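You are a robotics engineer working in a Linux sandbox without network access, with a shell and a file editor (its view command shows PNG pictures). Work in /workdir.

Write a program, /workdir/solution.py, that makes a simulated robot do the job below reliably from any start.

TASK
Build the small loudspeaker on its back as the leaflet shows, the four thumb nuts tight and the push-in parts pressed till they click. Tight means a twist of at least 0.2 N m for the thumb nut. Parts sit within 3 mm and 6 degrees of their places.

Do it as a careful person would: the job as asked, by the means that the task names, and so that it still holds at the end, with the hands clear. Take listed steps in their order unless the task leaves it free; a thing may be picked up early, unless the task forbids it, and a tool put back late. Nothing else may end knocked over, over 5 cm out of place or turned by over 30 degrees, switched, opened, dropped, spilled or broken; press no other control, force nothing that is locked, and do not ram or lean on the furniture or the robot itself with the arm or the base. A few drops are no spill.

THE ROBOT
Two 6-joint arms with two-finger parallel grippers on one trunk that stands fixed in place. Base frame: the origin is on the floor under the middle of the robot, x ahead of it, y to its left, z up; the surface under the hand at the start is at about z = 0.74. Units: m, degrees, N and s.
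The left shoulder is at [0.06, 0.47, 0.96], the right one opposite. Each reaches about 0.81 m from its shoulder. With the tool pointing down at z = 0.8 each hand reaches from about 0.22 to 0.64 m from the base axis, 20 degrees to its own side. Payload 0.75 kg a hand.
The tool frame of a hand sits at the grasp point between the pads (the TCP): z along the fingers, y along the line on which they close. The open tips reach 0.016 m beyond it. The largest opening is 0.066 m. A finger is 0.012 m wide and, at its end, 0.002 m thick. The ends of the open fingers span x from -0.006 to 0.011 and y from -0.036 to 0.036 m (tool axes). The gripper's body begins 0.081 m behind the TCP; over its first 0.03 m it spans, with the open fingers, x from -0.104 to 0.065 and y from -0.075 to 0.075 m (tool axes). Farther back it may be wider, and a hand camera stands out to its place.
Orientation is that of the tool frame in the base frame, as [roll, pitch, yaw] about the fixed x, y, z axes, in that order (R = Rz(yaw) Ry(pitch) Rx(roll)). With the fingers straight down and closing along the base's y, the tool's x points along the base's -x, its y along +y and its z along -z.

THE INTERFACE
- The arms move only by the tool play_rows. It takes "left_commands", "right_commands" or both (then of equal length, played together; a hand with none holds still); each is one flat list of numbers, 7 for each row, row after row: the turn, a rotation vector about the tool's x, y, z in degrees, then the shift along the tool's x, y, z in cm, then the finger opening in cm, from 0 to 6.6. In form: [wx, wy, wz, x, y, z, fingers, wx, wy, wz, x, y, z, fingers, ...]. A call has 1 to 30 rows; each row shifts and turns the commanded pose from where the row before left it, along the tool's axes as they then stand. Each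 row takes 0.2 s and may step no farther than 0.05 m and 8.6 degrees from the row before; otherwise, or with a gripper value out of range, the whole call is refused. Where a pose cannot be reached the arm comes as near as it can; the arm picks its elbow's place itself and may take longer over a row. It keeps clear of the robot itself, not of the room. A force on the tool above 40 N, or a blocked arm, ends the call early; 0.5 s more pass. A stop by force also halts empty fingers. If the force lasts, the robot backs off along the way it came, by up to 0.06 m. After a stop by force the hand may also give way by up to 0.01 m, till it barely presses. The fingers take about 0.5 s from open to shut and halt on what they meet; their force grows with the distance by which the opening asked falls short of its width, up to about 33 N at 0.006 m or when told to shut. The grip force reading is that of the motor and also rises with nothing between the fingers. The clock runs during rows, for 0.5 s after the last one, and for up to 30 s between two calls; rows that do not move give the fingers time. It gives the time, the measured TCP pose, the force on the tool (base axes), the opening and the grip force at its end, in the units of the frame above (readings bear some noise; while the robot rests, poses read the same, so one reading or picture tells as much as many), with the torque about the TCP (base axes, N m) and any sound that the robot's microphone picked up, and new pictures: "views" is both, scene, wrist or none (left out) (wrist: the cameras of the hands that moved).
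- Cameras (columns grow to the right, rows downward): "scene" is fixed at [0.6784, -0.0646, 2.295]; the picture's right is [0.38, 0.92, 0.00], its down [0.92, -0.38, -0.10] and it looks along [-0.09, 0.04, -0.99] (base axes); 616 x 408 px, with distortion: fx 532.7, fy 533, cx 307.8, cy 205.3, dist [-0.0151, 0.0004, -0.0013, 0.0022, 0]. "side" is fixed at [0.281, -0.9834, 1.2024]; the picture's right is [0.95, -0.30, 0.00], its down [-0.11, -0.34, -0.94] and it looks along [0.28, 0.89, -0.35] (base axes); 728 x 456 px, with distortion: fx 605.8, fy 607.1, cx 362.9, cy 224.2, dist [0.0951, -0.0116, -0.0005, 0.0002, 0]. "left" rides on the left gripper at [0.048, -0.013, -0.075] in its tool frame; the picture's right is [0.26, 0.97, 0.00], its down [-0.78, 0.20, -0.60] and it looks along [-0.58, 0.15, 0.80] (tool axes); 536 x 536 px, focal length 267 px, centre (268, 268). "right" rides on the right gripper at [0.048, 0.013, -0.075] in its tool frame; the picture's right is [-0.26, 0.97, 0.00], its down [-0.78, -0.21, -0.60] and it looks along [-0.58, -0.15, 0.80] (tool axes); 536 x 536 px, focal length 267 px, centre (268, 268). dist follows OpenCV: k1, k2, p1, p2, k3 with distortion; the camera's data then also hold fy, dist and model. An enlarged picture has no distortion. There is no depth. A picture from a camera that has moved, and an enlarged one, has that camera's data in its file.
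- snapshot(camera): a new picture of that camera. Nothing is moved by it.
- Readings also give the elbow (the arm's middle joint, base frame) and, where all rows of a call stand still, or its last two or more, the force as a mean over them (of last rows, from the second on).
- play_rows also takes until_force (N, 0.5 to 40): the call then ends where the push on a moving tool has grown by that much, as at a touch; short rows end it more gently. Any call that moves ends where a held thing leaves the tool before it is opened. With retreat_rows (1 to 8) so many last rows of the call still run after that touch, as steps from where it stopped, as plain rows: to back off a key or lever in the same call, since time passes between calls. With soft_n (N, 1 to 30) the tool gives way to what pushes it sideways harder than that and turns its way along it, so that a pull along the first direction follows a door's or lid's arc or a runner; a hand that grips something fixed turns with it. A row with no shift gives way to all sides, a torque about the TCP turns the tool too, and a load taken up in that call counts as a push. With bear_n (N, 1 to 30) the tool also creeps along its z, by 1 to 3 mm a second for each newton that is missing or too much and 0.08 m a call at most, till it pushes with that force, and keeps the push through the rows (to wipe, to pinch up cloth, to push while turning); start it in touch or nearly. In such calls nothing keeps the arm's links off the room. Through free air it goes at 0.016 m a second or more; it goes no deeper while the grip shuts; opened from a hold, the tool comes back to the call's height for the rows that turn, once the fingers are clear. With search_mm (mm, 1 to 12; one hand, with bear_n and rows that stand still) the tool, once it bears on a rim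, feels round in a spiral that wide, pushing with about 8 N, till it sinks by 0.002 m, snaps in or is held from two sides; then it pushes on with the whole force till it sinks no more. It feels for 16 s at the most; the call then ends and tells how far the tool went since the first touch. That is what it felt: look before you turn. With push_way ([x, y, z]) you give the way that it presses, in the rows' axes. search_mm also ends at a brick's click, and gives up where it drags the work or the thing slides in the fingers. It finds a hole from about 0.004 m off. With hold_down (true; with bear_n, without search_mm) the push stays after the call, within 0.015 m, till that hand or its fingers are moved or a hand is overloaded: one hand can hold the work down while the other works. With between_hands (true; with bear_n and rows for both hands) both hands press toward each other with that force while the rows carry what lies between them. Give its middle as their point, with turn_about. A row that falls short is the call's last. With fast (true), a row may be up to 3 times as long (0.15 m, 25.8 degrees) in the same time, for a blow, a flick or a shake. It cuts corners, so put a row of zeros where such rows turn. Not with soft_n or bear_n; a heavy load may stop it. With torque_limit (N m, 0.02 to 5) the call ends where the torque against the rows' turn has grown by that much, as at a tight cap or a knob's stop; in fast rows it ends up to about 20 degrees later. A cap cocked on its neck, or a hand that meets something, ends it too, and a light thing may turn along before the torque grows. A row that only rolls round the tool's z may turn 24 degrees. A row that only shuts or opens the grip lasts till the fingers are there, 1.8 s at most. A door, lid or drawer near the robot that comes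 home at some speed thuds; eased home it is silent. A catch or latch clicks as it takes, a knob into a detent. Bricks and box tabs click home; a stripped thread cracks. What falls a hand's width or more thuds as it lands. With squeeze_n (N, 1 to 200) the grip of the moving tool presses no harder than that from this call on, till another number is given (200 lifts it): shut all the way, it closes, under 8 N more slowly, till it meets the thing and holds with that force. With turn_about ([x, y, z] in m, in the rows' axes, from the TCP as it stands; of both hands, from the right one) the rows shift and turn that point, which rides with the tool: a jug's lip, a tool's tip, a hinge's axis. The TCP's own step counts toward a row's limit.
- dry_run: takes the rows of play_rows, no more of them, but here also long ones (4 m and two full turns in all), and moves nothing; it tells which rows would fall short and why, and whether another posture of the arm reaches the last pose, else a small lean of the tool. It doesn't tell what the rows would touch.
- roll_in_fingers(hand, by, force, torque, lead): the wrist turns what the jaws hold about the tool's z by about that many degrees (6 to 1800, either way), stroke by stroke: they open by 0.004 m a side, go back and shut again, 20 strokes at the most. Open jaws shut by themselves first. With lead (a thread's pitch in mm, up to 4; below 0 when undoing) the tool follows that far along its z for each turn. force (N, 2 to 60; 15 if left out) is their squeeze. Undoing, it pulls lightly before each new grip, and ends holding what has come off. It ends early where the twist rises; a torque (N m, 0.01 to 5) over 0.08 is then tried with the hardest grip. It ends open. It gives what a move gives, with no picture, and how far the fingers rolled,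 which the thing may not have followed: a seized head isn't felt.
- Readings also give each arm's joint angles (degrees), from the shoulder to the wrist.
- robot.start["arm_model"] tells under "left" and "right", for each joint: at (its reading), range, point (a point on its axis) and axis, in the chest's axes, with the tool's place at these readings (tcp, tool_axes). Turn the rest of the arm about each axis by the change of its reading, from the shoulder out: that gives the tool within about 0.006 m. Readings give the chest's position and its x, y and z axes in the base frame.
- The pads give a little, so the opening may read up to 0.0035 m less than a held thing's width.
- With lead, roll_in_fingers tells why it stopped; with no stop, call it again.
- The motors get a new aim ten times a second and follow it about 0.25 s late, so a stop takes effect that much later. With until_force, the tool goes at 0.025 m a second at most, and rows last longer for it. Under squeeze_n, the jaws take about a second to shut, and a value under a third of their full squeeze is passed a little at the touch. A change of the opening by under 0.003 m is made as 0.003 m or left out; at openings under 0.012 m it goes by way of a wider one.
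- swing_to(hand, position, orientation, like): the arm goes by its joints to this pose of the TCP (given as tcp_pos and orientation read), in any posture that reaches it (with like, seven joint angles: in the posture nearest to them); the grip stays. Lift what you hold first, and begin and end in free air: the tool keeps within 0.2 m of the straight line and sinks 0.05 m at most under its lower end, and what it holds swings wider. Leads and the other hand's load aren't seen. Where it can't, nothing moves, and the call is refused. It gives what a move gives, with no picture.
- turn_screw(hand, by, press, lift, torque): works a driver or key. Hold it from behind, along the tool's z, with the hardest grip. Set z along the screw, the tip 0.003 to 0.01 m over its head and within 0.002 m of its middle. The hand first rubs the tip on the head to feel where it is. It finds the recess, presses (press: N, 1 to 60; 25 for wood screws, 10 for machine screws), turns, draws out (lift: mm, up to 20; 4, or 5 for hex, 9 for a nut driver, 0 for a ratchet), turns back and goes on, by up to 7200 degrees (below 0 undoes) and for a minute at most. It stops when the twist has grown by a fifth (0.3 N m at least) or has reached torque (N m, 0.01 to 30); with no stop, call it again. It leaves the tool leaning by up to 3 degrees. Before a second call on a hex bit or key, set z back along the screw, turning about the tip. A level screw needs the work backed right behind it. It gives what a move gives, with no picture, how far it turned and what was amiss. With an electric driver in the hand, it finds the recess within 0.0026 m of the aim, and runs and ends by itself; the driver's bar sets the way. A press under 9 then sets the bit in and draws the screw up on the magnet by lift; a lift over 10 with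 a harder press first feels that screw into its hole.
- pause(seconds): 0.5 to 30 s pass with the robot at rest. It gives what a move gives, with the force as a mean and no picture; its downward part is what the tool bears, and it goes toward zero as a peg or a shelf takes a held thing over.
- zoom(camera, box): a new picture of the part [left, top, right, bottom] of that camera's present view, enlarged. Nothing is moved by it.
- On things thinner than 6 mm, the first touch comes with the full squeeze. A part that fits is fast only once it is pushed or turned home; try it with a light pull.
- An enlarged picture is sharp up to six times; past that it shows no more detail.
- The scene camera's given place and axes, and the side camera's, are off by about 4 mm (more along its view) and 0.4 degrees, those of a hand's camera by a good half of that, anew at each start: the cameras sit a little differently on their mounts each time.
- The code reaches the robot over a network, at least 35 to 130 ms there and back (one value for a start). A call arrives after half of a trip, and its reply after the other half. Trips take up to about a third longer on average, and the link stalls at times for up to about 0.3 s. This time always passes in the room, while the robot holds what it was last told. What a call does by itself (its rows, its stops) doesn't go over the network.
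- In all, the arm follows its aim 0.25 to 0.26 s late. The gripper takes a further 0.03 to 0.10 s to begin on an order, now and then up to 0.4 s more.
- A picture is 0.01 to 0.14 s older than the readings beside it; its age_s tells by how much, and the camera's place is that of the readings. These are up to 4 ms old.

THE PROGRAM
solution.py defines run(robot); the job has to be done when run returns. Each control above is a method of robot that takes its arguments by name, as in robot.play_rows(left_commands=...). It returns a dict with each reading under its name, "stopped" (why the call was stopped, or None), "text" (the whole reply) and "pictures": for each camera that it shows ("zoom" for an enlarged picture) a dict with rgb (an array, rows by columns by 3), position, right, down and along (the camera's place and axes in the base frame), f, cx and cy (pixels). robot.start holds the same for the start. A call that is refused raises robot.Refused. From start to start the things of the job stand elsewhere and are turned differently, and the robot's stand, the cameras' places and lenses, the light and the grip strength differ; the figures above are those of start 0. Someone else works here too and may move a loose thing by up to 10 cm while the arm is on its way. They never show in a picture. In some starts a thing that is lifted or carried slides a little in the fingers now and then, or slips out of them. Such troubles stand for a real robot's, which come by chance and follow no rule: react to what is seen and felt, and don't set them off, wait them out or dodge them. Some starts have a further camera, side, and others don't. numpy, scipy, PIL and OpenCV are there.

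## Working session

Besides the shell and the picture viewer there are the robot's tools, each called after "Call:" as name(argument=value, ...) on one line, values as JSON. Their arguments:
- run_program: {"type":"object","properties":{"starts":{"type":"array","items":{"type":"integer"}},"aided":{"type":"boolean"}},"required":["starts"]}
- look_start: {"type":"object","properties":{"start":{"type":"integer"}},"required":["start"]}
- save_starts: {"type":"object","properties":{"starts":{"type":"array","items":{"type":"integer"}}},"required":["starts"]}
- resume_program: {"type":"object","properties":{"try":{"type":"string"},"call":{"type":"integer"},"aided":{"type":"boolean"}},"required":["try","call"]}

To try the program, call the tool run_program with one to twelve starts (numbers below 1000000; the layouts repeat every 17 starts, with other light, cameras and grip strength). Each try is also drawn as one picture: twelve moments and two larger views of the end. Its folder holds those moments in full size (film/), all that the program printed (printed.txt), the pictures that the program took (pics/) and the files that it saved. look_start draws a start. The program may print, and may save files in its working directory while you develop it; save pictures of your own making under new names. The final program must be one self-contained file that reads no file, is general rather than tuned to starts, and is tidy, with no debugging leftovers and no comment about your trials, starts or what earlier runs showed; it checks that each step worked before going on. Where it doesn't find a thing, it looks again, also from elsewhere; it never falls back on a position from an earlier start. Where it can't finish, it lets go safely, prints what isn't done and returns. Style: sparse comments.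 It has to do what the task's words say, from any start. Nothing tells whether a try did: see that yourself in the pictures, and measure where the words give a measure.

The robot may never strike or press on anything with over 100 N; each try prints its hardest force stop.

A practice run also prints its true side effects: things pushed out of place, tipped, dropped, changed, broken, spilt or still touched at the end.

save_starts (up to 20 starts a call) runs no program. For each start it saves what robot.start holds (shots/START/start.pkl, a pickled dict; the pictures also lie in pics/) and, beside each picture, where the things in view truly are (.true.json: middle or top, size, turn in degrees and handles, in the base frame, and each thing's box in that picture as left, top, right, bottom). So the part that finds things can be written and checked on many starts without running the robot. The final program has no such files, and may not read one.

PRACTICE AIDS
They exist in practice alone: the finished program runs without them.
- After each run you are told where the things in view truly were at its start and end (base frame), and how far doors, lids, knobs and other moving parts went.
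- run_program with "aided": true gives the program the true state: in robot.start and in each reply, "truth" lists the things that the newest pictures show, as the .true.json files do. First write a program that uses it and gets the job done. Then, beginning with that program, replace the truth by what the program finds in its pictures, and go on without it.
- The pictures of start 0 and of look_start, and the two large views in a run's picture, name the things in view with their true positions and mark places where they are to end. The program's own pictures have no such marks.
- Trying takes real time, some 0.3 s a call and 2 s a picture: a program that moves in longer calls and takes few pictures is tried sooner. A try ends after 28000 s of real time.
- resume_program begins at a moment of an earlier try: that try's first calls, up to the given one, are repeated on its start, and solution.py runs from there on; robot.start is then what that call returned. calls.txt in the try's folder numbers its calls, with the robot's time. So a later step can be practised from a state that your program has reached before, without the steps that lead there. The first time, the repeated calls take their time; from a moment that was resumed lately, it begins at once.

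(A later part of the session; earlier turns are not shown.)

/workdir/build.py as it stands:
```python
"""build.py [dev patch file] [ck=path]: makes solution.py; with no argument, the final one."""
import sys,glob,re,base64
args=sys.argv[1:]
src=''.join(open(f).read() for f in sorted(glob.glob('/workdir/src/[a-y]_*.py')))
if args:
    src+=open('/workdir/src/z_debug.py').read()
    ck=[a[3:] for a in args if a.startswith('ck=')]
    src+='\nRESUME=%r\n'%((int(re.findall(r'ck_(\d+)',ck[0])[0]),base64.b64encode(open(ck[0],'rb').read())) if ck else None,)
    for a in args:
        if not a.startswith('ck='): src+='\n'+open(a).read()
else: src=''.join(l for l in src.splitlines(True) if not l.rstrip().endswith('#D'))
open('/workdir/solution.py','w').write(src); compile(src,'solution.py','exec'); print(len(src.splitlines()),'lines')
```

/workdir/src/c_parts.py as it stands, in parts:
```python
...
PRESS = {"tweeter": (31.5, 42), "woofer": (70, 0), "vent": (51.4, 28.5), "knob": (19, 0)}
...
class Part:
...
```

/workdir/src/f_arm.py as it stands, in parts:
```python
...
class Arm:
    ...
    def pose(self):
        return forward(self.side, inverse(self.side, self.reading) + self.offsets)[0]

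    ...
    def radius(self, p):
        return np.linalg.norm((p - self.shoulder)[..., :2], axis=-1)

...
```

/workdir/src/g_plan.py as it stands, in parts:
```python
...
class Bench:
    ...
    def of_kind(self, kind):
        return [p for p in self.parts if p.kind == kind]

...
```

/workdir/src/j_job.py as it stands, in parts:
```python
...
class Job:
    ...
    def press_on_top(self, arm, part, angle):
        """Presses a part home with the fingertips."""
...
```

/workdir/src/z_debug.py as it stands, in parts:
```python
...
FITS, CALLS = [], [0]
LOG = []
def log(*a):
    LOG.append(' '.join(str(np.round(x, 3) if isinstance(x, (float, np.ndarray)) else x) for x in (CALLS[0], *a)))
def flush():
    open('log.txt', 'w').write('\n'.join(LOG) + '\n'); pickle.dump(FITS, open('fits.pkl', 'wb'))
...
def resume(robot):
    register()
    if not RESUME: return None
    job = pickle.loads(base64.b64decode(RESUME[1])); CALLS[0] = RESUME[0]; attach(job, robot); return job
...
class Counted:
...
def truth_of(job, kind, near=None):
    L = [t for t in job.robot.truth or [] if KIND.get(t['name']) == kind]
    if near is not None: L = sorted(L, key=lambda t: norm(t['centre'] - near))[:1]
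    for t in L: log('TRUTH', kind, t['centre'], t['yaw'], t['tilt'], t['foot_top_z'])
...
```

```bash
cd /workdir; cat src/g_plan.py src/h_survey.py
```

```text
# ---------------------------------------------------------------- planning

STAND = (0.19, 0.83)
ROOM = np.array([[0.21, -0.52], [0.68, 0.56]])
CELL = 0.004
TILTS = np.radians([0, -10, 10, -20, 20, -28, 28, -35, 35, -41, 41, -47, 47])
REGRASP = 1.6
GYRATION = 0.085  # the mean lever of the table's friction on the cabinet


class Grasp:
    """An arm, a grip, and the tool's pose in the part's frame before and after the fingers shut."""

    def __init__(self, arm, grip, taking, tool, tilt, cost):
        self.arm, self.grip, self.taking, self.tool, self.tilt, self.cost = arm, grip, taking, tool, tilt, cost


def cheapest(options, surcharge, tries=400, slack=0.0):
    """Of (cost, option) pairs the best, or one within slack of it, with a surcharge that is slow to work out."""
    best = (np.inf, None)
    for cost, option in sorted(options, key=lambda o: o[0])[:tries]:
        if cost + slack >= best[0]:
            break
        best = min(best, (cost + surcharge(option), option), key=lambda o: o[0])
    return best


def outline_of(points):
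    return cv2.convexHull(np.float32(points[:, :2]))[:, 0]


def glide(start, goal, share):
    """The cabinet's pose on its way over the table, clear of the robot's stand."""
    step = offset(goal, start) * share
    T = nudged(start, step * (1, 1, 0, 0, 0, 1))
    return shifted(T, EX * max(0, STAND[0] + 0.02 - apply(T, CLOUDS["cabinet"])[:, 0].min()))


class Bench:
    """What lies where, and how the hands can get at it."""

    def __init__(self, arms):
        self.arms, self.parts, self.reserved = arms, [], None
        self.clutter, self.unseen = np.zeros((0, 2)), None

    def of_kind(self, kind):
        return [p for p in self.parts if p.kind == kind]

    def loose(self, kind=None):
        return [p for p in self.parts if not p.fitted and p.kind != "cabinet" and kind in (None, p.kind)]

    def missing(self, kind):
        return STOCK[kind][0] - len(self.of_kind(kind))

    def others(self, view, *skip):
        """The bodies that may hide the first of these parts."""
        box = view.project(apply(skip[0].pose, skip[0].cloud))[0]
        seen = [(p, view.project(apply(p.pose, p.cloud))[0]) for p in self.parts if p not in skip]
        return [(p.shape, p.pose) for p, uv in seen if (uv.min(0) < box.max(0)).all() and (uv.max(0) > box.min(0)).all()]

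    def clearance(self, X, skip):
        room = [0.06, np.maximum(X[:, 0] - STAND[0], X[:, 2] - STAND[1]).min()]
        for part in self.parts:
            near = X[np.linalg.norm(X - part.place, axis=1) < np.linalg.norm(part.cloud, axis=1).max() + 0.06]
            if part not in skip and len(near):
                room.append(part.shape.distance(apply(inv(part.pose), near)))
        return min(room)

    def crowding(self, T, opening, skip):
        X = apply(T, hand_cloud(opening))
        room = min(self.clearance(X, skip), X[:len(BODY), 2].min() - TABLE - 0.006)
        return np.inf if room < 0.002 else (max(0, 0.016 - room) / 0.01) ** 2 + max(0, X[:, 1].max() - 0.61) * 30

    def grasps(self, part, arms):
        """All grasps within the arms' range, with a cost that leaves out how crowded they are."""
        found, up = [], part.pose[:3, 2] if part.upright else EZ
        across = unit(np.cross(EZ, part.pose[:3, 2]))
        for grip in GRIPS[part.kind] if part.upright else GRIPS_LYING.get(part.kind, ()):
            if part.upright:
                headings = range(0, 180, 15) if grip.heading is None else [grip.heading]
                lines = [part.pose[:3, :3] @ level(a * DEG) for a in headings]
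            else:
                lines = [np.cross(across, EZ) if grip.heading == AXIAL else across]
            point = apply(part.pose, grip.point)
            for line, sign, tilt in itertools.product(lines, (-1, 1), TILTS[np.abs(TILTS) <= grip.lean]):
                y, z = sign * line, turn(line * tilt) @ -up
                R = np.c_[np.cross(y, z), y, z]
                T = pose(point - R @ PAD, R)
                T = shifted(T, EZ * max(0, TABLE + 0.002 - apply(T, FINGER_CLOUD)[:, 2].min()))
                for arm, twist in itertools.product(arms, grip.skews):
                    taking = inv(part.pose) @ pose(point, turn(EZ * twist)) @ shifted(T, -point)
                    cost = arm.strain(part.pose @ taking, WEIGHT.get(part.kind, 0)) + abs(tilt) + grip.penalty + 3 * abs(twist)
                    if cost < np.inf:
                        found.append(Grasp(arm, grip, taking, inv(part.pose) @ T, tilt, cost))
        return found

    def grasp_crowding(self, part, grasp):
        return self.crowding(part.pose @ grasp.taking, grasp.grip.opening, [part])

    def varied_grasps(self, part):
        """The best few grasps for each arm and tilt."""
        every, chosen = sorted(self.grasps(part, self.arms), key=lambda g: g.cost), []
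        for arm, tilt in itertools.product(self.arms, set(np.abs(TILTS))):
            alike = [g for g in every if g.arm is arm and abs(g.tilt) == tilt][:24]
            for grasp in alike:
                grasp.cost += self.grasp_crowding(part, grasp)
            chosen += sorted((g for g in alike if g.cost < np.inf), key=lambda g: g.cost)[:4]
        return chosen

    def seat_for(self, part, grasp, work, seat):
        """The cost of seating a part with this grasp, and its pose in the cabinet's frame."""
        def options():
            yaws = np.arange(0, 360, 15) if part.round else (0, 180) if part.kind == "block" else (0,)
            if part.kind == "nut":
                yaws = [grasp.arm.joints(work @ pose(seat) @ grasp.tool)[5] / DEG + STROKE - 5]
            for yaw in yaws:
                S = pose(seat, turn(EZ * yaw * DEG))
                T = work @ S @ grasp.tool
                outward = (S @ grasp.tool)[:2, 0] @ seat[:2] / 0.1
                high = shifted(T, EZ * (FIRST_TOUCH[part.kind] * MM - seat[2] + 0.008))
                yield grasp.arm.strain(high) + 0.4 * (1.3 - outward), S

        skip = [part, *self.of_kind("baffle")]
        return cheapest(options(), lambda S: min(2, 0.3 * self.crowding(work @ S @ grasp.tool, grasp.grip.opening, skip)))

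    def direct(self, part, work, seat):
        """A grasp with which an arm can both take the part and seat it, or None."""
        if not part.upright:
            return None
        options = [(g.cost, g) for g in self.grasps(part, self.fitters(part.kind, work, seat)) if g.grip.penalty == g.tilt == 0]
        return cheapest(options, lambda g: self.grasp_crowding(part, g) + self.seat_for(part, g, work, seat)[0])[1]

    def fitters(self, kind, work, seat):
        reach = {arm: arm.radius(apply(work, seat + GRIPS[kind][0].point)) for arm in self.arms}
        return [arm for arm in self.arms if reach[arm] < max(0.578, min(reach.values()) + 1e-6)]

    def free_room(self, skip):
        """Gives a function that tells how far points on the table are from the nearest thing."""
        def cells(p):
            return np.round((p[..., :2] - ROOM[0] + 0.1) / CELL).astype(np.int32)

        free = np.ones(cells(ROOM[1] + 0.1)[::-1], np.uint8)
        for part in self.parts:
            if part is not skip:
                corners = cells(outline_of(apply(part.pose, part.cloud)))
                cv2.fillConvexPoly(free, corners, 0)
                cv2.polylines(free, [corners], True, 0, 9 if part.kind == "cabinet" else 1)
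        at = cells(self.clutter)
        at = at[((at >= 0) & (at < free.shape[::-1])).all(1)]
        free[at[:, 1], at[:, 0]] = 0
        if self.unseen is not None and skip.kind != "baffle":
            cv2.fillConvexPoly(free, cells(self.unseen), 0)
        if self.reserved is not None:
            cv2.fillConvexPoly(free, cells(self.reserved), 0)
            cv2.polylines(free, [cells(self.reserved)], True, 0, 9)
        distance = cv2.distanceTransform(free, cv2.DIST_L2, 5) * CELL

        def room(p):
            at = np.clip(cells(p), 0, np.array(free.shape[::-1]) - 1)
            inside = ((p[..., :2] > ROOM[0]) & (p[..., :2] < ROOM[1])).all(-1)
            return distance[at[..., 1], at[..., 0]] * inside

        return room

    def work_left(self, p, axis, fitters):
        """How much more handling a part needs that rests at p with its axis pointing this way."""
        def fetch(r):
            near = (np.clip(r - 0.51, 0, None) / 0.07) ** 2 + (np.clip(0.33 - r, 0, None) / 0.05) ** 2
            return np.where(r < 0.565, near, REGRASP * (1 + (r > 0.67)) + 6 * (r - 0.5))

        if axis[2] > 0.9:
            return np.min([fetch(arm.radius(p)) for arm in fitters], axis=0)
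        return REGRASP + np.min([fetch(arm.radius(p + 0.17 * axis)) + 0.5 * REGRASP * (arm not in fitters)
                                 + (unit((arm.shoulder - p)[..., :2]) @ axis[:2]) ** 2 for arm in self.arms], axis=0)

    def relay(self, part, fitters):
        """A grasp and a resting pose on the table from which the part is easier to fit; None if there is none."""
        grasps, room = self.varied_grasps(part), self.free_room(part)
        spots = np.array([(x, y, 0) for x in np.arange(0.23, 0.66, 0.015) for y in np.arange(-0.5, 0.55, 0.015)])
        stood = pose(EZ * TABLE, turn_onto(part.pose[:3, 2], EZ) @ part.pose[:3, :3])
        options, now = [], self.work_left(part.place, part.pose[:3, 2], fitters)
        for rest, yaw in itertools.product([stood] + [shifted(part.pose, -part.place * (1, 1, 0))] * (not part.upright),
                                           np.radians(np.arange(0, 360, 20))):
            rest = flat_pose(0, 0, 0, yaw) @ rest
            rim = outline_of(apply(rest, part.cloud))
            rim = np.vstack([rim * k + np.roll(rim, 1, axis=0) * (1 - k) for k in np.arange(0, 1, 0.06)])
            footprint = np.unique(np.round(np.vstack([rim * k for k in (1, 0.7, 0.4, 0.1)]) / CELL), axis=0) * CELL
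            gap = room(spots[:, None, :2] + footprint).min(1)
            left = self.work_left(spots, rest[:3, 2], fitters)
            tried = sum(np.linalg.norm((spots - p)[:, :2], axis=1) < 0.04 for p in part.visited)
            cost = (np.where(gap > 0.012, (np.clip(0.045 - gap, 0, None) / 0.03) ** 2, np.inf) + left
                    + 5 * (left > max(now - 1, 0.8)) + tried + np.linalg.norm((spots - part.place)[:, :2], axis=1))
            for grasp in grasps:
                T = rest @ grasp.tool
                wrist = spots + T[:3, 3] - WRIST * T[:3, 2] - grasp.arm.shoulder
                far = np.linalg.norm(wrist, axis=1)
                total = cost + np.where((far < 0.594) & (far > 0.3), (np.clip(far - 0.56, 0, None) / 0.05) ** 2, np.inf)
                if T[2, 2] < -0.55:
                    for k in np.argsort(total)[:24:3]:
                        options.append((total[k] + grasp.cost, (grasp, shifted(rest, spots[k]))))

        def next_grasp(rest):
            moved = Part(part.kind, rest)
            if moved.upright:
                last = self.work_left(moved.place, EZ, fitters) < REGRASP
                useful = [g for g in self.grasps(moved, fitters if last else self.arms) if g.grip.penalty == last * g.tilt == 0]
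            else:
                useful = [g for g in self.grasps(moved, self.arms) if g.tool[2, 2] < -0.55]
            crowding = cheapest([(g.cost, g) for g in useful],
                                lambda g: self.crowding(rest @ g.taking, g.grip.opening, [part]), 12)[0]
            return min(3, 0.3 * crowding)

        def surcharge(option):
            grasp, rest = option
            cost = grasp.arm.strain(rest @ grasp.tool, WEIGHT.get(part.kind, 0))
            if cost < np.inf:
                cost += self.crowding(rest @ grasp.tool, grasp.grip.opening, [part])
            if cost < np.inf:
                key = rest.round(3).tobytes()
                onward[key] = onward[key] if key in onward else next_grasp(rest)
                cost += onward[key]
            return cost

        onward = {}
        return cheapest(options, surcharge, 1500, 0.35)[1]

    def site(self, cabinet, inertia):
        """Where the cabinet should stand so that the hands reach all its seats from straight above."""
        def reach_cost(arm, p):
            r = arm.radius(p)
            return np.inf if r > 0.572 else (max(0, r - 0.53) / 0.05) ** 2

        owners = {kind: [min(self.arms, key=lambda arm: arm.radius(p.place)) for p in self.loose(kind)] for kind in GRIPS}

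        def fitting_cost(T):
            total = 0
            for kind, seat in SEATS:
                handover = 5 * REGRASP if kind == "baffle" else REGRASP
                point = apply(T, np.array(seat) * MM + GRIPS[kind][0].point)
                total += min(reach_cost(arm, point) + handover * np.mean([o is not arm for o in owners[kind]] or [0])
                             for arm in self.arms)
            return total

        options = [(fitting_cost(cabinet.pose) - inertia + 30 * max(0, cabinet.place[0] - STAND[0] - 0.11), cabinet.pose)]
        for yaw, y in itertools.product(np.radians([90, 270]), np.arange(-0.2, 0.2, 0.01)):
            T = flat_pose(0, y, TABLE, yaw)
            T = shifted(T, EX * (STAND[0] + 0.025 - apply(T, cabinet.cloud)[:, 0].min()))
            options.append((fitting_cost(T) + 1.5 * abs(offset(T, cabinet.pose)[5]), T))

        def surcharge(T):
            return sum(10 if p.kind == "baffle" else 0.7 * REGRASP for p in self.in_the_way(self.swept(cabinet, T)))

        return cheapest(options, surcharge)[1]

    def swept(self, cabinet, goal):
        return outline_of(np.vstack([apply(glide(cabinet.pose, goal, k), cabinet.cloud) for k in np.linspace(0, 1, 7)]))

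    def in_the_way(self, area):
        def near(part):
            rim = outline_of(apply(part.pose, part.cloud))
            return max(cv2.pointPolygonTest(area, p.tolist(), True) for p in rim) > -0.012

        return [part for part in self.loose() if near(part)]

    def haul(self, cabinet, goal):
        """The grasp on a wall that takes the cabinet farthest toward its site, and the poses on that way."""
        way = [glide(cabinet.pose, goal, k) for k in np.linspace(0, 1, 11)]
        (dx, dy, *_, angle), options = offset(goal, cabinet.pose), []
        for grasp in self.grasps(cabinet, self.arms):
            strains = list(itertools.takewhile(np.isfinite, (grasp.arm.strain(T @ grasp.tool) for T in way)))
            x, y, _ = way[5][:3, :3] @ grasp.grip.point
            wrench = abs(GYRATION ** 2 * angle - x * dy + y * dx) / norm([dx, dy, GYRATION * angle])
            if len(strains) > 1:
                cost = grasp.cost + 1.5 * max(strains) + 0.6 * (len(way) - len(strains)) + 6 * wrench
                options.append((cost, (grasp, way[:len(strains)])))
        return cheapest(options, lambda o: max(self.crowding(T @ o[0].tool, 0.03, [cabinet]) for T in o[1][::2]))[1]


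# ---------------------------------------------------------------- finding the parts

AREA = np.array([[0.17, -0.76], [0.95, 0.72]])
# Largest first: how many there are of each part, and by which angles it may lie tipped.
STOCK = {"baffle": (1, [0]), "woofer": (1, [0]), "board": (1, [0]), "vent": (2, [85, 0]), "tweeter": (1, [0]),
         "block": (2, [0]), "nut": (4, [0]), "knob": (1, [0])}
TIPPED = {"nut": [90], "knob": [88]}
LEAST_WORTH = {"block": 1.12, "vent": 1.1, "nut": 0.85}
GLARES, SHADES = (0, (90, 110, 70), (100, 145, 190)), (0, (-85, -60, 0))


def flattened(tiles, eye, area):
    """Views from one place, joined into one that looks straight down, 1 mm to a pixel."""
    size = np.round((area[1] - area[0])[::-1] / MM).astype(int)
    centre = (area[1] - eye[:2])[::-1] / MM
    view = View({"rgb": np.zeros((*size[::-1], 3)), "f": (eye[2] - TABLE) / MM, "cx": centre[0], "cy": centre[1]},
                pose(eye, np.array([-EY, -EX, -EZ]).T))
    ground = view.on_plane(np.indices(size).T.reshape(-1, 2), TABLE)
    total, weight = np.zeros_like(view.rgb), np.full(view.rgb.shape[:2], 1e-6, np.float32)
    for tile in tiles:
        at = np.float32(tile.project(ground)[0]).reshape(*weight.shape, 2)
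        share = np.clip(np.minimum(at, tile.size - 1 - at).min(2), 0, 12)
        total += cv2.remap(tile.rgb, at, None, cv2.INTER_LINEAR) * share[..., None]
        weight += share
    view.rgb = total / weight[..., None]
    return view


def overhead_view(robot, correction):
    """The whole table, from enlarged pictures of the scene camera."""
    whole = View(robot.start["pictures"]["scene"])
    eye = whole.camera[:3, 3] + correction[:3]
    ground = np.array([(x, y, TABLE) for x in np.linspace(*AREA[:, 0], 60) for y in np.linspace(*AREA[:, 1], 110)])
    uv = whole.project(ground)[0]
    low, high = np.maximum(uv.min(0) - 4, 0).astype(int), np.minimum(uv.max(0) + 4, whole.size).astype(int)
    magnify = norm(eye - ground.mean(0)) / whole.f / (1.15 * MM)
    cuts = [np.linspace(a, b, int(np.ceil((b - a) * magnify / n)) + 1) for a, b, n in zip(low, high, whole.size)]
    tiles = []
    for (left, right), (top, bottom) in itertools.product(*(zip(c, c[1:]) for c in cuts)):
        if ((uv > (left, top)) & (uv < (right, bottom))).all(1).mean() > 0.002:
            box = np.clip([left - 4, top - 4, right + 4, bottom + 4], 0, np.tile(whole.size, 2)).astype(int)
            picture = robot.zoom(camera="scene", box=box.tolist())["pictures"]["zoom"]
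            tiles.append(View(picture, nudged(camera_pose(picture), correction)))
    return flattened(tiles, eye, AREA)


def resting(kind, tilt, height=0.0):
    """The pose of a part that rests with its middle above the origin, tipped by this angle."""
    T = pose(R=turn(EY * tilt * DEG))
    X = apply(T, CLOUDS[kind])
    return shifted(T, np.r_[-(X.min(0) + X.max(0))[:2] / 2, TABLE + height - X[:, 2].min()])


def tones(ratio):
    """Lightness and two hues of colours that are given as multiples of the table's."""
    mix = np.float32([[0.33, 0.33, 0.33], [2.2, -2.2, 0], [0.7, 0.7, -1.4]])
    return np.log(np.clip(ratio, 0.12, None), dtype=np.float32) @ mix.T


class Survey:
    """Finds parts in a flattened view by matching their likenesses, then their edges."""

    def __init__(self, view):
        self.view = view
        small = np.log(view.rgb[::4, ::4] + 4)
        middle = small[small.shape[0] // 4:, small.shape[1] // 8:-small.shape[1] // 8]
        middle = middle[middle[..., 0] > middle[..., 2] + 0.25]
        wood = np.median(middle - middle.mean(1, keepdims=True), axis=0)
        woody = np.linalg.norm(small - small.mean(2, keepdims=True) - wood, axis=2) < 0.16
        woody = np.float32(woody & (small.mean(2) > np.median(middle.mean(1)) - 0.5))[..., None]
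        ground = sum(w * cv2.GaussianBlur(np.dstack([small * woody, woody]), (0, 0), s) for s, w in ((7, 1), (35, 0.02)))
        ground = cv2.resize(np.exp(ground[..., :3] / (ground[..., 3:] + 1e-9)), tuple(view.size))
        self.tones = tones((view.rgb + 4) / ground)
        self.woody = cv2.resize(woody, tuple(view.size))
        self.maps = {cell: cv2.blur(self.tones, (cell, cell))[::cell, ::cell] for cell in (1, 2, 4)}
        self.explained = np.zeros(view.rgb.shape[:2], np.uint8)

    def pixels(self, kind, T):
        return outline_of(self.view.project(apply(T, CLOUDS[kind]))[0])

    def match(self, kind, T, reach, count=1):
        """Slides a part's likeness by up to reach (rows, columns); gives the best (score, pose) pairs."""
        uv = self.pixels(kind, T)
        cell = 4 if np.ptp(uv, axis=0).max() > 200 else 2 if kind not in ("nut", "knob") else 1
        low, high = ((uv.min(0) - 6) // cell).astype(int), ((uv.max(0) + 6) // cell).astype(int) + 2
        grid = np.indices(high - low).T
        colour = self.view.render((grid + low).reshape(-1, 2) * cell, [(SHAPES[kind], T)])[1]
        margin = np.array(reach[::-1]) // cell
        frame = np.float32([[1, 0, margin[0] - low[0]], [0, 1, margin[1] - low[1]]])
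        patch = cv2.warpAffine(self.maps[cell], frame, tuple(high - low + 2 * margin), flags=cv2.INTER_NEAREST)
        power = cv2.matchTemplate(patch ** 2, np.ones((*grid.shape[:2], 3), np.float32), cv2.TM_CCORR)
        brass, score = np.linalg.norm(colour - BRASS, axis=1, keepdims=True) < 20, 0
        for glare in (0,) if kind != "nut" else GLARES if T[2, 2] > 0.9 else SHADES:
            likeness = cv2.GaussianBlur(tones((colour + brass * glare) / WOOD).reshape(*grid.shape[:2], 3), (0, 0), 0.6)
            own = (likeness ** 2).sum()
            cross = cv2.matchTemplate(patch, likeness, cv2.TM_CCORR)
            score = np.maximum(score, cross / np.sqrt((power + 0.1 * own) * own / 1.1))
        nearness = (self.view.camera[2, 3] - apply(T, CLOUDS[kind].mean(0))[2]) / self.view.f
        found = []
        for _ in range(count):
            _, best, _, at = cv2.minMaxLoc(score)
            du, dv = (at - margin) * cell * nearness
            found.append((best, shifted(T, (-dv, -du, 0))))
            cv2.circle(score, at, int(max(high - low) * 0.5), 0, -1)
        return found

    def plausible(self, kind, T):
        """Whether a part would lie here on bare table, clear of what has been found already."""
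        body, ring = np.zeros((2, *self.explained.shape), np.uint8)
        corners = np.int32(self.pixels(kind, T))
        cv2.polylines(ring, [corners], True, 1, 50)
        cv2.fillConvexPoly(body, corners, 1)
        ring = (ring > body) & (self.explained == 0)
        return body.any() and ring.any() and self.explained[body > 0].mean() < 0.45 and self.woody[ring].mean() > 0.45

    def candidates(self, kind, rest, count):
        span = 0 if abs(rest[2, 2]) > 0.99 and not SHAPES[kind].boxes else 180 if kind == "block" else 360
        step = 10 if kind in ("cabinet", "baffle") else 20
        (width, height), found, tried, places = self.view.size, [], [], []
        strips = self.view.on_plane([(width * k / 6, height / 2) for k in (1, 3, 5)], TABLE)
        for (x, y, _), yaw in itertools.product(strips, range(0, span + (not span), step)):
            T = flat_pose(x, y, 0, yaw * DEG) @ rest
            found += self.match(kind, T, (height // 2 - 24, width // 6 + 12), 2 * count + (2 if span else 8))
        for score, T in sorted(found, key=lambda f: -f[0]):
            place = T @ inv(rest)
            if score > 0.3 and len(places) < 2 * count + 2 and all(norm(place[:3, 3] - p) > 0.025 for p in tried):
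                tried.append(place[:3, 3])
                if self.plausible(kind, T):
                    places.append(place)
        return [self.refine(kind, place, rest, span) for place in places]

    def refine(self, kind, place, rest, span):
        """The best pose near a place, with its worth; a part's two ends are told apart here."""
        results = []
        for flip in (0, 180) if span == 360 else (0,):
            score, T = max((self.match(kind, place @ flat_pose(0, 0, 0, (flip + a) * DEG) @ rest, (16, 16))[0]
                            for a in ((-10, -5, 0, 5, 10) if span else (0,))), key=lambda f: f[0])
            cov = spread(4, 4, 4, 3, 3, 3) if kind == "baffle" else spread(3, 3, 0.3, 0.2, 0.2, 4)
            fit = self.view.fit(SHAPES[kind], T, cov, reach=8 if SHAPES[kind].boxes else 4)
            results.append((score + 0.5 * fit.quality, fit.pose))
        log("cand", kind, results[0][1][:2, 3], [np.round(r[0], 2) for r in results])  #D
        return max(results, key=lambda r: r[0])

    def explain(self, part):
        cv2.fillConvexPoly(self.explained, np.int32(self.pixels(part.kind, part.pose)), 1)

    def find(self, kind, count, tilts, height=0.0):
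        found = [pair for tilt in tilts for pair in self.candidates(kind, resting(kind, tilt, height), count)]
        parts = []
        for worth, T in sorted(found, key=lambda f: -f[0]):
            if worth > LEAST_WORTH.get(kind, 1.0) and len(parts) < count and self.plausible(kind, T):
                parts.append(Part(kind, T))
                self.explain(parts[-1])
                log("found", kind, T[:3, 3], T[:3, 2], round(worth, 2))  #D
        return parts

    def clutter(self):
        """Points on the table that show edges of other things."""
        smooth = cv2.GaussianBlur(self.tones[..., 0], (0, 0), 1.5)
        known = cv2.dilate(self.explained, cv2.getStructuringElement(cv2.MORPH_ELLIPSE, (41, 41)))
        _, labels, stats, _ = cv2.connectedComponentsWithStats(np.uint8((np.hypot(*np.gradient(smooth)) > 0.025) > known))
        edges = (labels > 0) & (stats[labels, cv2.CC_STAT_AREA] > 120)
        return self.view.on_plane(np.argwhere(edges[::2, ::2])[:, ::-1] * 2, TABLE)[:, :2]
```

```bash
cd /workdir; ls runs | tail -14; ls runs/030_start74 runs/030_start74/film; cat tr.sh lg.sh t31.py crop.py
```

```text
028_start62
029_start62
030_start68
030_start69
030_start70
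030_start71
030_start72
030_start73
030_start74
030_start75
030_start76
030_start78
030_start80
030_start82
runs/030_start74:
calls.txt
ck_103.pkl
ck_129.pkl
ck_161.pkl
ck_203.pkl
ck_279.pkl
ck_328.pkl
ck_396.pkl
ck_42.pkl
ck_440.pkl
ck_467.pkl
ck_496.pkl
ck_542.pkl
ck_72.pkl
ck_721.pkl
film
film.png
fits.pkl
log.txt
pics
printed.txt
solution.py
survey_12.png
survey_215.png
survey_42.png
survey_591.png
survey_622.png
survey_653.png
survey_682.png
survey_711.png

runs/030_start74/film:
00_0s.png
01_54s.png
02_88s.png
03_146s.png
04_209s.png
05_295s.png
06_410s.png
07_569s.png
08_746s.png
09_921s.png
10_1082s.png
11_1207s.png
#!/bin/bash
# tr.sh runprefix: the steps and troubles of each start
for d in runs/$1*; do echo "== $d"; grep -h "TROUBLE\|SLID\|NOT SEEN\|NO CLICK\|SEARCHED\|TOP PRESS\|AGAIN\|REFUSED\|SWING ST\|AT SEAT" $d/log.txt | sed "s/\['.*line [0-9]*, in \([a-z_]*\).*line [0-9]*, in \([a-z_]*\).*/(\1 \2)/; s/TROUBLE/!!/; s/  */ /g" | cut -c1-${W:-110} | tr '\n' ';'; echo; done
#!/bin/bash
# lg.sh run start from to [grep -v pattern]
awk -v a=$3 -v b=$4 '$1+0>=a && $1+0<=b' runs/$1_start$2/log.txt | grep -v "${5:-offsets}" | sed 's/the commanded pose is now the measured one/CMD=MEAS/; s/(the readings are from after the stop)//' | cut -c1-${W:-170}
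import glob,re,numpy as np,collections,sys
S=collections.defaultdict(list)
for d in sorted(glob.glob('runs/%s*'%sys.argv[1])):
    k=0;j=0;hi=[];last=None;out=[]
    for l in open(d+'/log.txt'):
        w=l.split()
        if len(w)<2: continue
        if w[1]=='CHECKPOINT': k=0;hi=[]
        if w[1]=='err':
            v=[float(x) for x in re.findall(r'-?\d+\.\d*',l)]
            S[(k,j>0)].append(v); j+=1; hi.append(v[2])
        if w[1]=='STROKE': k+=1;j=0
        if w[1]=='TRUTH' and w[2]=='cabinet':
            v=np.array([float(x) for x in re.findall(r'-?\d+\.\d*',l)][:2])*1000
            if hi and last is not None: out.append('%.1f>%d'%(max(hi),np.linalg.norm(v-last)))
            last=v
    print(d,out)
np.set_printoptions(precision=1,suppress=True)
for k in sorted(S):
    A=np.array(S[k]); print(k,len(A),'err z',A[:,2].mean().round(1),A[:,2].std().round(1),A[:,2].min(),A[:,2].max(),'bias z',A[:,5].mean().round(1),'xy',np.hypot(A[:,0],A[:,1]).mean().round(1),np.hypot(A[:,0],A[:,1]).max().round(1))
"""crop.py rundir cols size call[:raw] ...: crops round the fitted non-anchor part, raw beside overlay"""
exec(open('/workdir/dev.py').read())
log_fit=lambda *a:None
def getfit(d,c,k=0):
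    F=[f for f in pickle.load(open(d+'/fits.pkl','rb')) if f['call']==c][k]
    fn=[f for f in glob.glob(d+'/pics/*.json') if 'true' not in f and (lambda j:np.allclose(j['position'],F['key'][0]) and j['age_s']==F['key'][1] and j['cx']==F['key'][2])(json.load(open(f)))][-1][:-4]+'png'
    v=View(loadpic(fn),F['camera'])
    if F['gap'] is not None: v.fingers=[(fingers_shape(F['gap']),F['tool'])]
    return v,F
if __name__=='__main__':
    d=sys.argv[1]; ims=[]; size=int(sys.argv[3])
    for a in sys.argv[4:]:
        c,k=(a+':0').split(':')[:2]; v,F=getfit(d,int(c),int(k)); sh=SHAPES[F['kind']]
        uv=np.clip(v.project(apply(F["pose"],CLOUDS[F["kind"]]))[0],0,v.size); c0=(uv.min(0)+uv.max(0))/2; w=min(np.ptp(uv,axis=0).max()*.7,268); s=size/2/w
        im=cv2.warpAffine((255*(v.rgb[:,:,::-1]/255)**.7).astype(np.uint8),np.array([[s,0,size/2-s*c0[0]],[0,s,size/2-s*c0[1]]]),(size,size),flags=cv2.INTER_CUBIC); ims.append(im.copy())
        P,nn,st=v.edges(sh,F['pose'],[(SHAPES[k],T) for k,T in F['others']]); u=v.project(apply(F['pose'],P))[0]; pl,di=v.candidates(u,nn,st,3,.7); ok=((np.abs(pl)<1.2)*di).max(1)>.2
        for p,o in zip((u-c0)*s+size/2,ok): cv2.circle(im,tuple(int(x) for x in p*16),20,(0,255,0) if o else (255,0,255),-1,cv2.LINE_AA,4)
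        ims.append(im)
    sheet(ims,int(sys.argv[2]))
```

```bash
cd /workdir; cat > x8.py <<'EOF'

def run(robot):
    robot = Counted(robot); job = resume(robot)
    try:
        kind = 'block' if CALLS[0] < 200 else 'baffle'
        PRESS['block'] = (23.7, 0); PRESS['baffle'] = (12, 0)
        for part in job.bench.of_kind(kind)[:1]:
            arm = min(job.arms, key=lambda a: a.radius(part.place))
            if kind == 'baffle': part = Part('baffle', part.pose @ pose((0.017, 0, 0)))
            job.press_on_top(arm, part, 0)
            truth_of(job, kind)
    except Exception: log(traceback.format_exc()[-400:])
    flush(); print('\n'.join(l[:170] for l in LOG if 'offsets' not in l))
EOF
python3 build.py x8.py ck=runs/030_start74/ck_161.pkl; sed -n 158,163p runs/030_start74/calls.txt | cut -c1-150
```

```text
1933 lines
158 219.1 s snapshot
159 221.6 s play_rows
160 222.8 s play_rows
161 222.8 s snapshot
162 225.6 s play_rows
163 226.6 s play_rows
```

Call:
resume_program(try="030_start74", call=161, aided=true)

```text
start 74: the program ran to its end; ended at 237 s after 9 calls; force stops 0; side effects: none; picture: runs/031_start74/film.png
truly, at the start (base frame, m): speaker cabinet middle [0.5, -0.014, 0.785], turned -2.0 degrees; damping block middle [0.397, 0.242, 0.752], turned 48.0 degrees; damping block middle [0.345, 0.473, 0.752], turned 117.0 degrees; speaker baffle middle [0.706, -0.427, 0.762], turned -43.0 degrees; crossover board middle [0.287, 0.114, 0.752], turned 8.0 degrees; thumb nut middle [0.492, -0.178, 0.747], turned 50.0 degrees; thumb nut middle [0.312, -0.208, 0.747], turned -142.0 degrees; thumb nut middle [0.645, -0.157, 0.747], turned -9.0 degrees; woofer middle [0.518, 0.187, 0.775], turned -79.0 degrees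; tweeter middle [0.621, 0.497, 0.756], turned -84.0 degrees; bass vent middle [0.611, 0.326, 0.755], turned 65.0 degrees; bass vent middle [0.544, 0.434, 0.755], turned -125.0 degrees; level knob middle [0.559, -0.178, 0.749], turned 74.0 degrees
truly, at the end (base frame, m): speaker cabinet middle [0.289, 0.056, 0.785], turned -101.0 degrees; damping block middle [0.275, 0.111, 0.762], turned 78.0 degrees; damping block middle [0.323, 0.099, 0.762], turned -101.0 degrees; speaker baffle middle [0.706, -0.427, 0.762], turned -43.0 degrees; crossover board middle [0.275, -0.014, 0.77], turned -102.0 degrees; thumb nut middle [0.492, -0.178, 0.747], turned 50.0 degrees; thumb nut middle [0.312, -0.208, 0.747], turned -142.0 degrees; thumb nut middle [0.645, -0.157, 0.747], turned -9.0 degrees; woofer middle [0.518, 0.187, 0.775], turned -79.0 degrees; tweeter middle [0.621, 0.497, 0.756], turned -84.0 degrees; bass vent middle [0.611, 0.326, 0.755], turned 65.0 degrees; bass vent middle [0.544, 0.434, 0.755], turned -125.0 degrees; level knob middle [0.559, -0.178, 0.749], turned 74.0 degrees
162 call l 224.0 [320.9  93.3 804.7] 0.0 [3.0, -5.3, -3.9] 0.0 -132.6
163 call l 225.0 [321.9  92.6 815. ] 0.0 [-0.5, 1.2, -6.6] -0.04 -132.8
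163 rise [0.9 -0.7 0.7] [-0.2 -0.1 -0.1]
164 call l 227.5 [318.9  96.2 827.7] 0.0 [-5.9, 9.2, -0.4] -0.07 -0.3
165 call l 229.2 [321.5  93.5 815.6] 0.0 [2.4, -1.4, 4.1] -0.03 -0.2
165 descend miss [0.1 0.6 1.2] [-0.1 0.1 0.1] lead [-0.2 -0.2 -0.2 -0.1  0.  -0.1]
166 fit 0 cabinet q 0.71 n 249 [0.4 0.5 0.1] [0.1 0.1 -0.0]
167 call l 231.7 [321.8  92.  794.1] 0.0 [1.7, -1.3, 3.4] -0.06 -0.5
167 descend miss [-0.1 -0.1 -0.3] [-0.1 -0.0 -0.1] lead [-0.2 -0.2 -0.2 -0.1  0.1 -0.2]
168 call l 235.5 [321.3  91.  788.8] 0.0 [-1.2, 1.3, 35.4] -0.01 -0.2
169 call l 236.3 [321.1  91.  789.2] 0.0 [0.2, 0.3, 11.5] -0.04 -0.2
169 TOP PRESSED 0.49
170 call l 237.4 [321.7  91.7 823.2] 0.0 [-1.5, 0.5, -5.8] -0.07 -0.6
170 rise [0.2 0.5 1.2] [-0.3 -0.0 -0.3]
170 TRUTH block [0.275, 0.111, 0.762] 78.0 0 [0.75, 0.774]
170 TRUTH block [0.323, 0.099, 0.762] -101.0 0 [0.75, 0.774]
```

```bash
cd /workdir; python3 build.py x8.py ck=runs/030_start74/ck_203.pkl
```

```text
1933 lines
```

Call:
resume_program(try="030_start74", call=203, aided=true)

```text
start 74: the program ran to its end; ended at 312 s after 10 calls; force stops 0; side effects: none; picture: runs/032_start74/film.png
truly, at the start (base frame, m): speaker cabinet middle [0.5, -0.014, 0.785], turned -2.0 degrees; damping block middle [0.397, 0.242, 0.752], turned 48.0 degrees; damping block middle [0.345, 0.473, 0.752], turned 117.0 degrees; speaker baffle middle [0.706, -0.427, 0.762], turned -43.0 degrees; crossover board middle [0.287, 0.114, 0.752], turned 8.0 degrees; thumb nut middle [0.492, -0.178, 0.747], turned 50.0 degrees; thumb nut middle [0.312, -0.208, 0.747], turned -142.0 degrees; thumb nut middle [0.645, -0.157, 0.747], turned -9.0 degrees; woofer middle [0.518, 0.187, 0.775], turned -79.0 degrees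; tweeter middle [0.621, 0.497, 0.756], turned -84.0 degrees; bass vent middle [0.611, 0.326, 0.755], turned 65.0 degrees; bass vent middle [0.544, 0.434, 0.755], turned -125.0 degrees; level knob middle [0.559, -0.178, 0.749], turned 74.0 degrees
truly, at the end (base frame, m): speaker cabinet middle [0.288, 0.053, 0.785], turned -101.0 degrees; damping block middle [0.274, 0.107, 0.762], turned 78.0 degrees; damping block middle [0.321, 0.098, 0.762], turned -101.0 degrees; speaker baffle middle [0.288, 0.053, 0.824], turned -101.0 degrees; crossover board middle [0.274, -0.018, 0.77], turned -101.0 degrees; thumb nut middle [0.492, -0.178, 0.747], turned 50.0 degrees; thumb nut middle [0.312, -0.208, 0.747], turned -142.0 degrees; thumb nut middle [0.645, -0.157, 0.747], turned -9.0 degrees; thumb nut middle [0.638, -0.357, 0.747], turned 93.0 degrees; woofer middle [0.518, 0.187, 0.775], turned -79.0 degrees; tweeter middle [0.621, 0.497, 0.756], turned -84.0 degrees; bass vent middle [0.611, 0.326, 0.755], turned 65.0 degrees; bass vent middle [0.544, 0.434, 0.755], turned -125.0 degrees; level knob middle [0.559, -0.178, 0.749], turned 74.0 degrees
204 call l 297.0 [ 63.4 178.8 982.6] 0.0 [0.1, -1.8, 0.2] 0.04 1.8
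205 call r 298.1 [287.1  39.6 879.6] 60.0 [8.5, 19.0, -0.2] 0.0 74.9
205 rise [1.3 2.0 4.7] [0.6 -0.3 -0.0]
206 call r 300.0 [  59.3 -176.   982.5] 60.0 [-0.5, 9.9, 3.0] -0.01 -0.6
207 call l 301.7 [281.   33.4 878.9] 0.0 [-6.0, 11.6, -0.6] 0.01 -0.1
208 call l 303.6 [284.6  28.4 866.6] 0.0 [2.5, -2.2, 3.3] -0.06 -0.2
208 descend miss [0.2 0.1 1.7] [0.3 0.1 -0.1] lead [-0.1 -0.4  0.3 -0.2 -0.4 -0.1]
209 fit 0 baffle q 0.85 n 318 [-1.6 -2.1 1.2] [0.1 0.1 0.2]
210 call l 305.8 [283.6  26.4 844.3] 0.0 [1.2, -3.4, 4.1] -0.06 0.1
210 descend miss [0.5 -0.4 -1.0] [-0.1 0.1 -0.0] lead [-0.2 -0.5  0.3 -0.1 -0.3 -0.3]
211 call l 309.6 [282.3  27.5 839.4] 0.0 [-0.4, 0.9, 36.4] 0.06 0.3
212 call l 310.4 [282.1  27.7 839.6] 0.0 [-0.8, 0.8, 10.8] 0.0 0.4
212 TOP PRESSED 0.35
213 call l 311.6 [282.7  26.9 873.2] 0.0 [-1.0, 1.9, -5.6] 0.02 0.2
213 rise [0.2 -0.8 0.7] [-0.1 -0.0 -0.2]
213 TRUTH baffle [0.288, 0.053, 0.824] -101.0 0 [0.812, 0.835]
```

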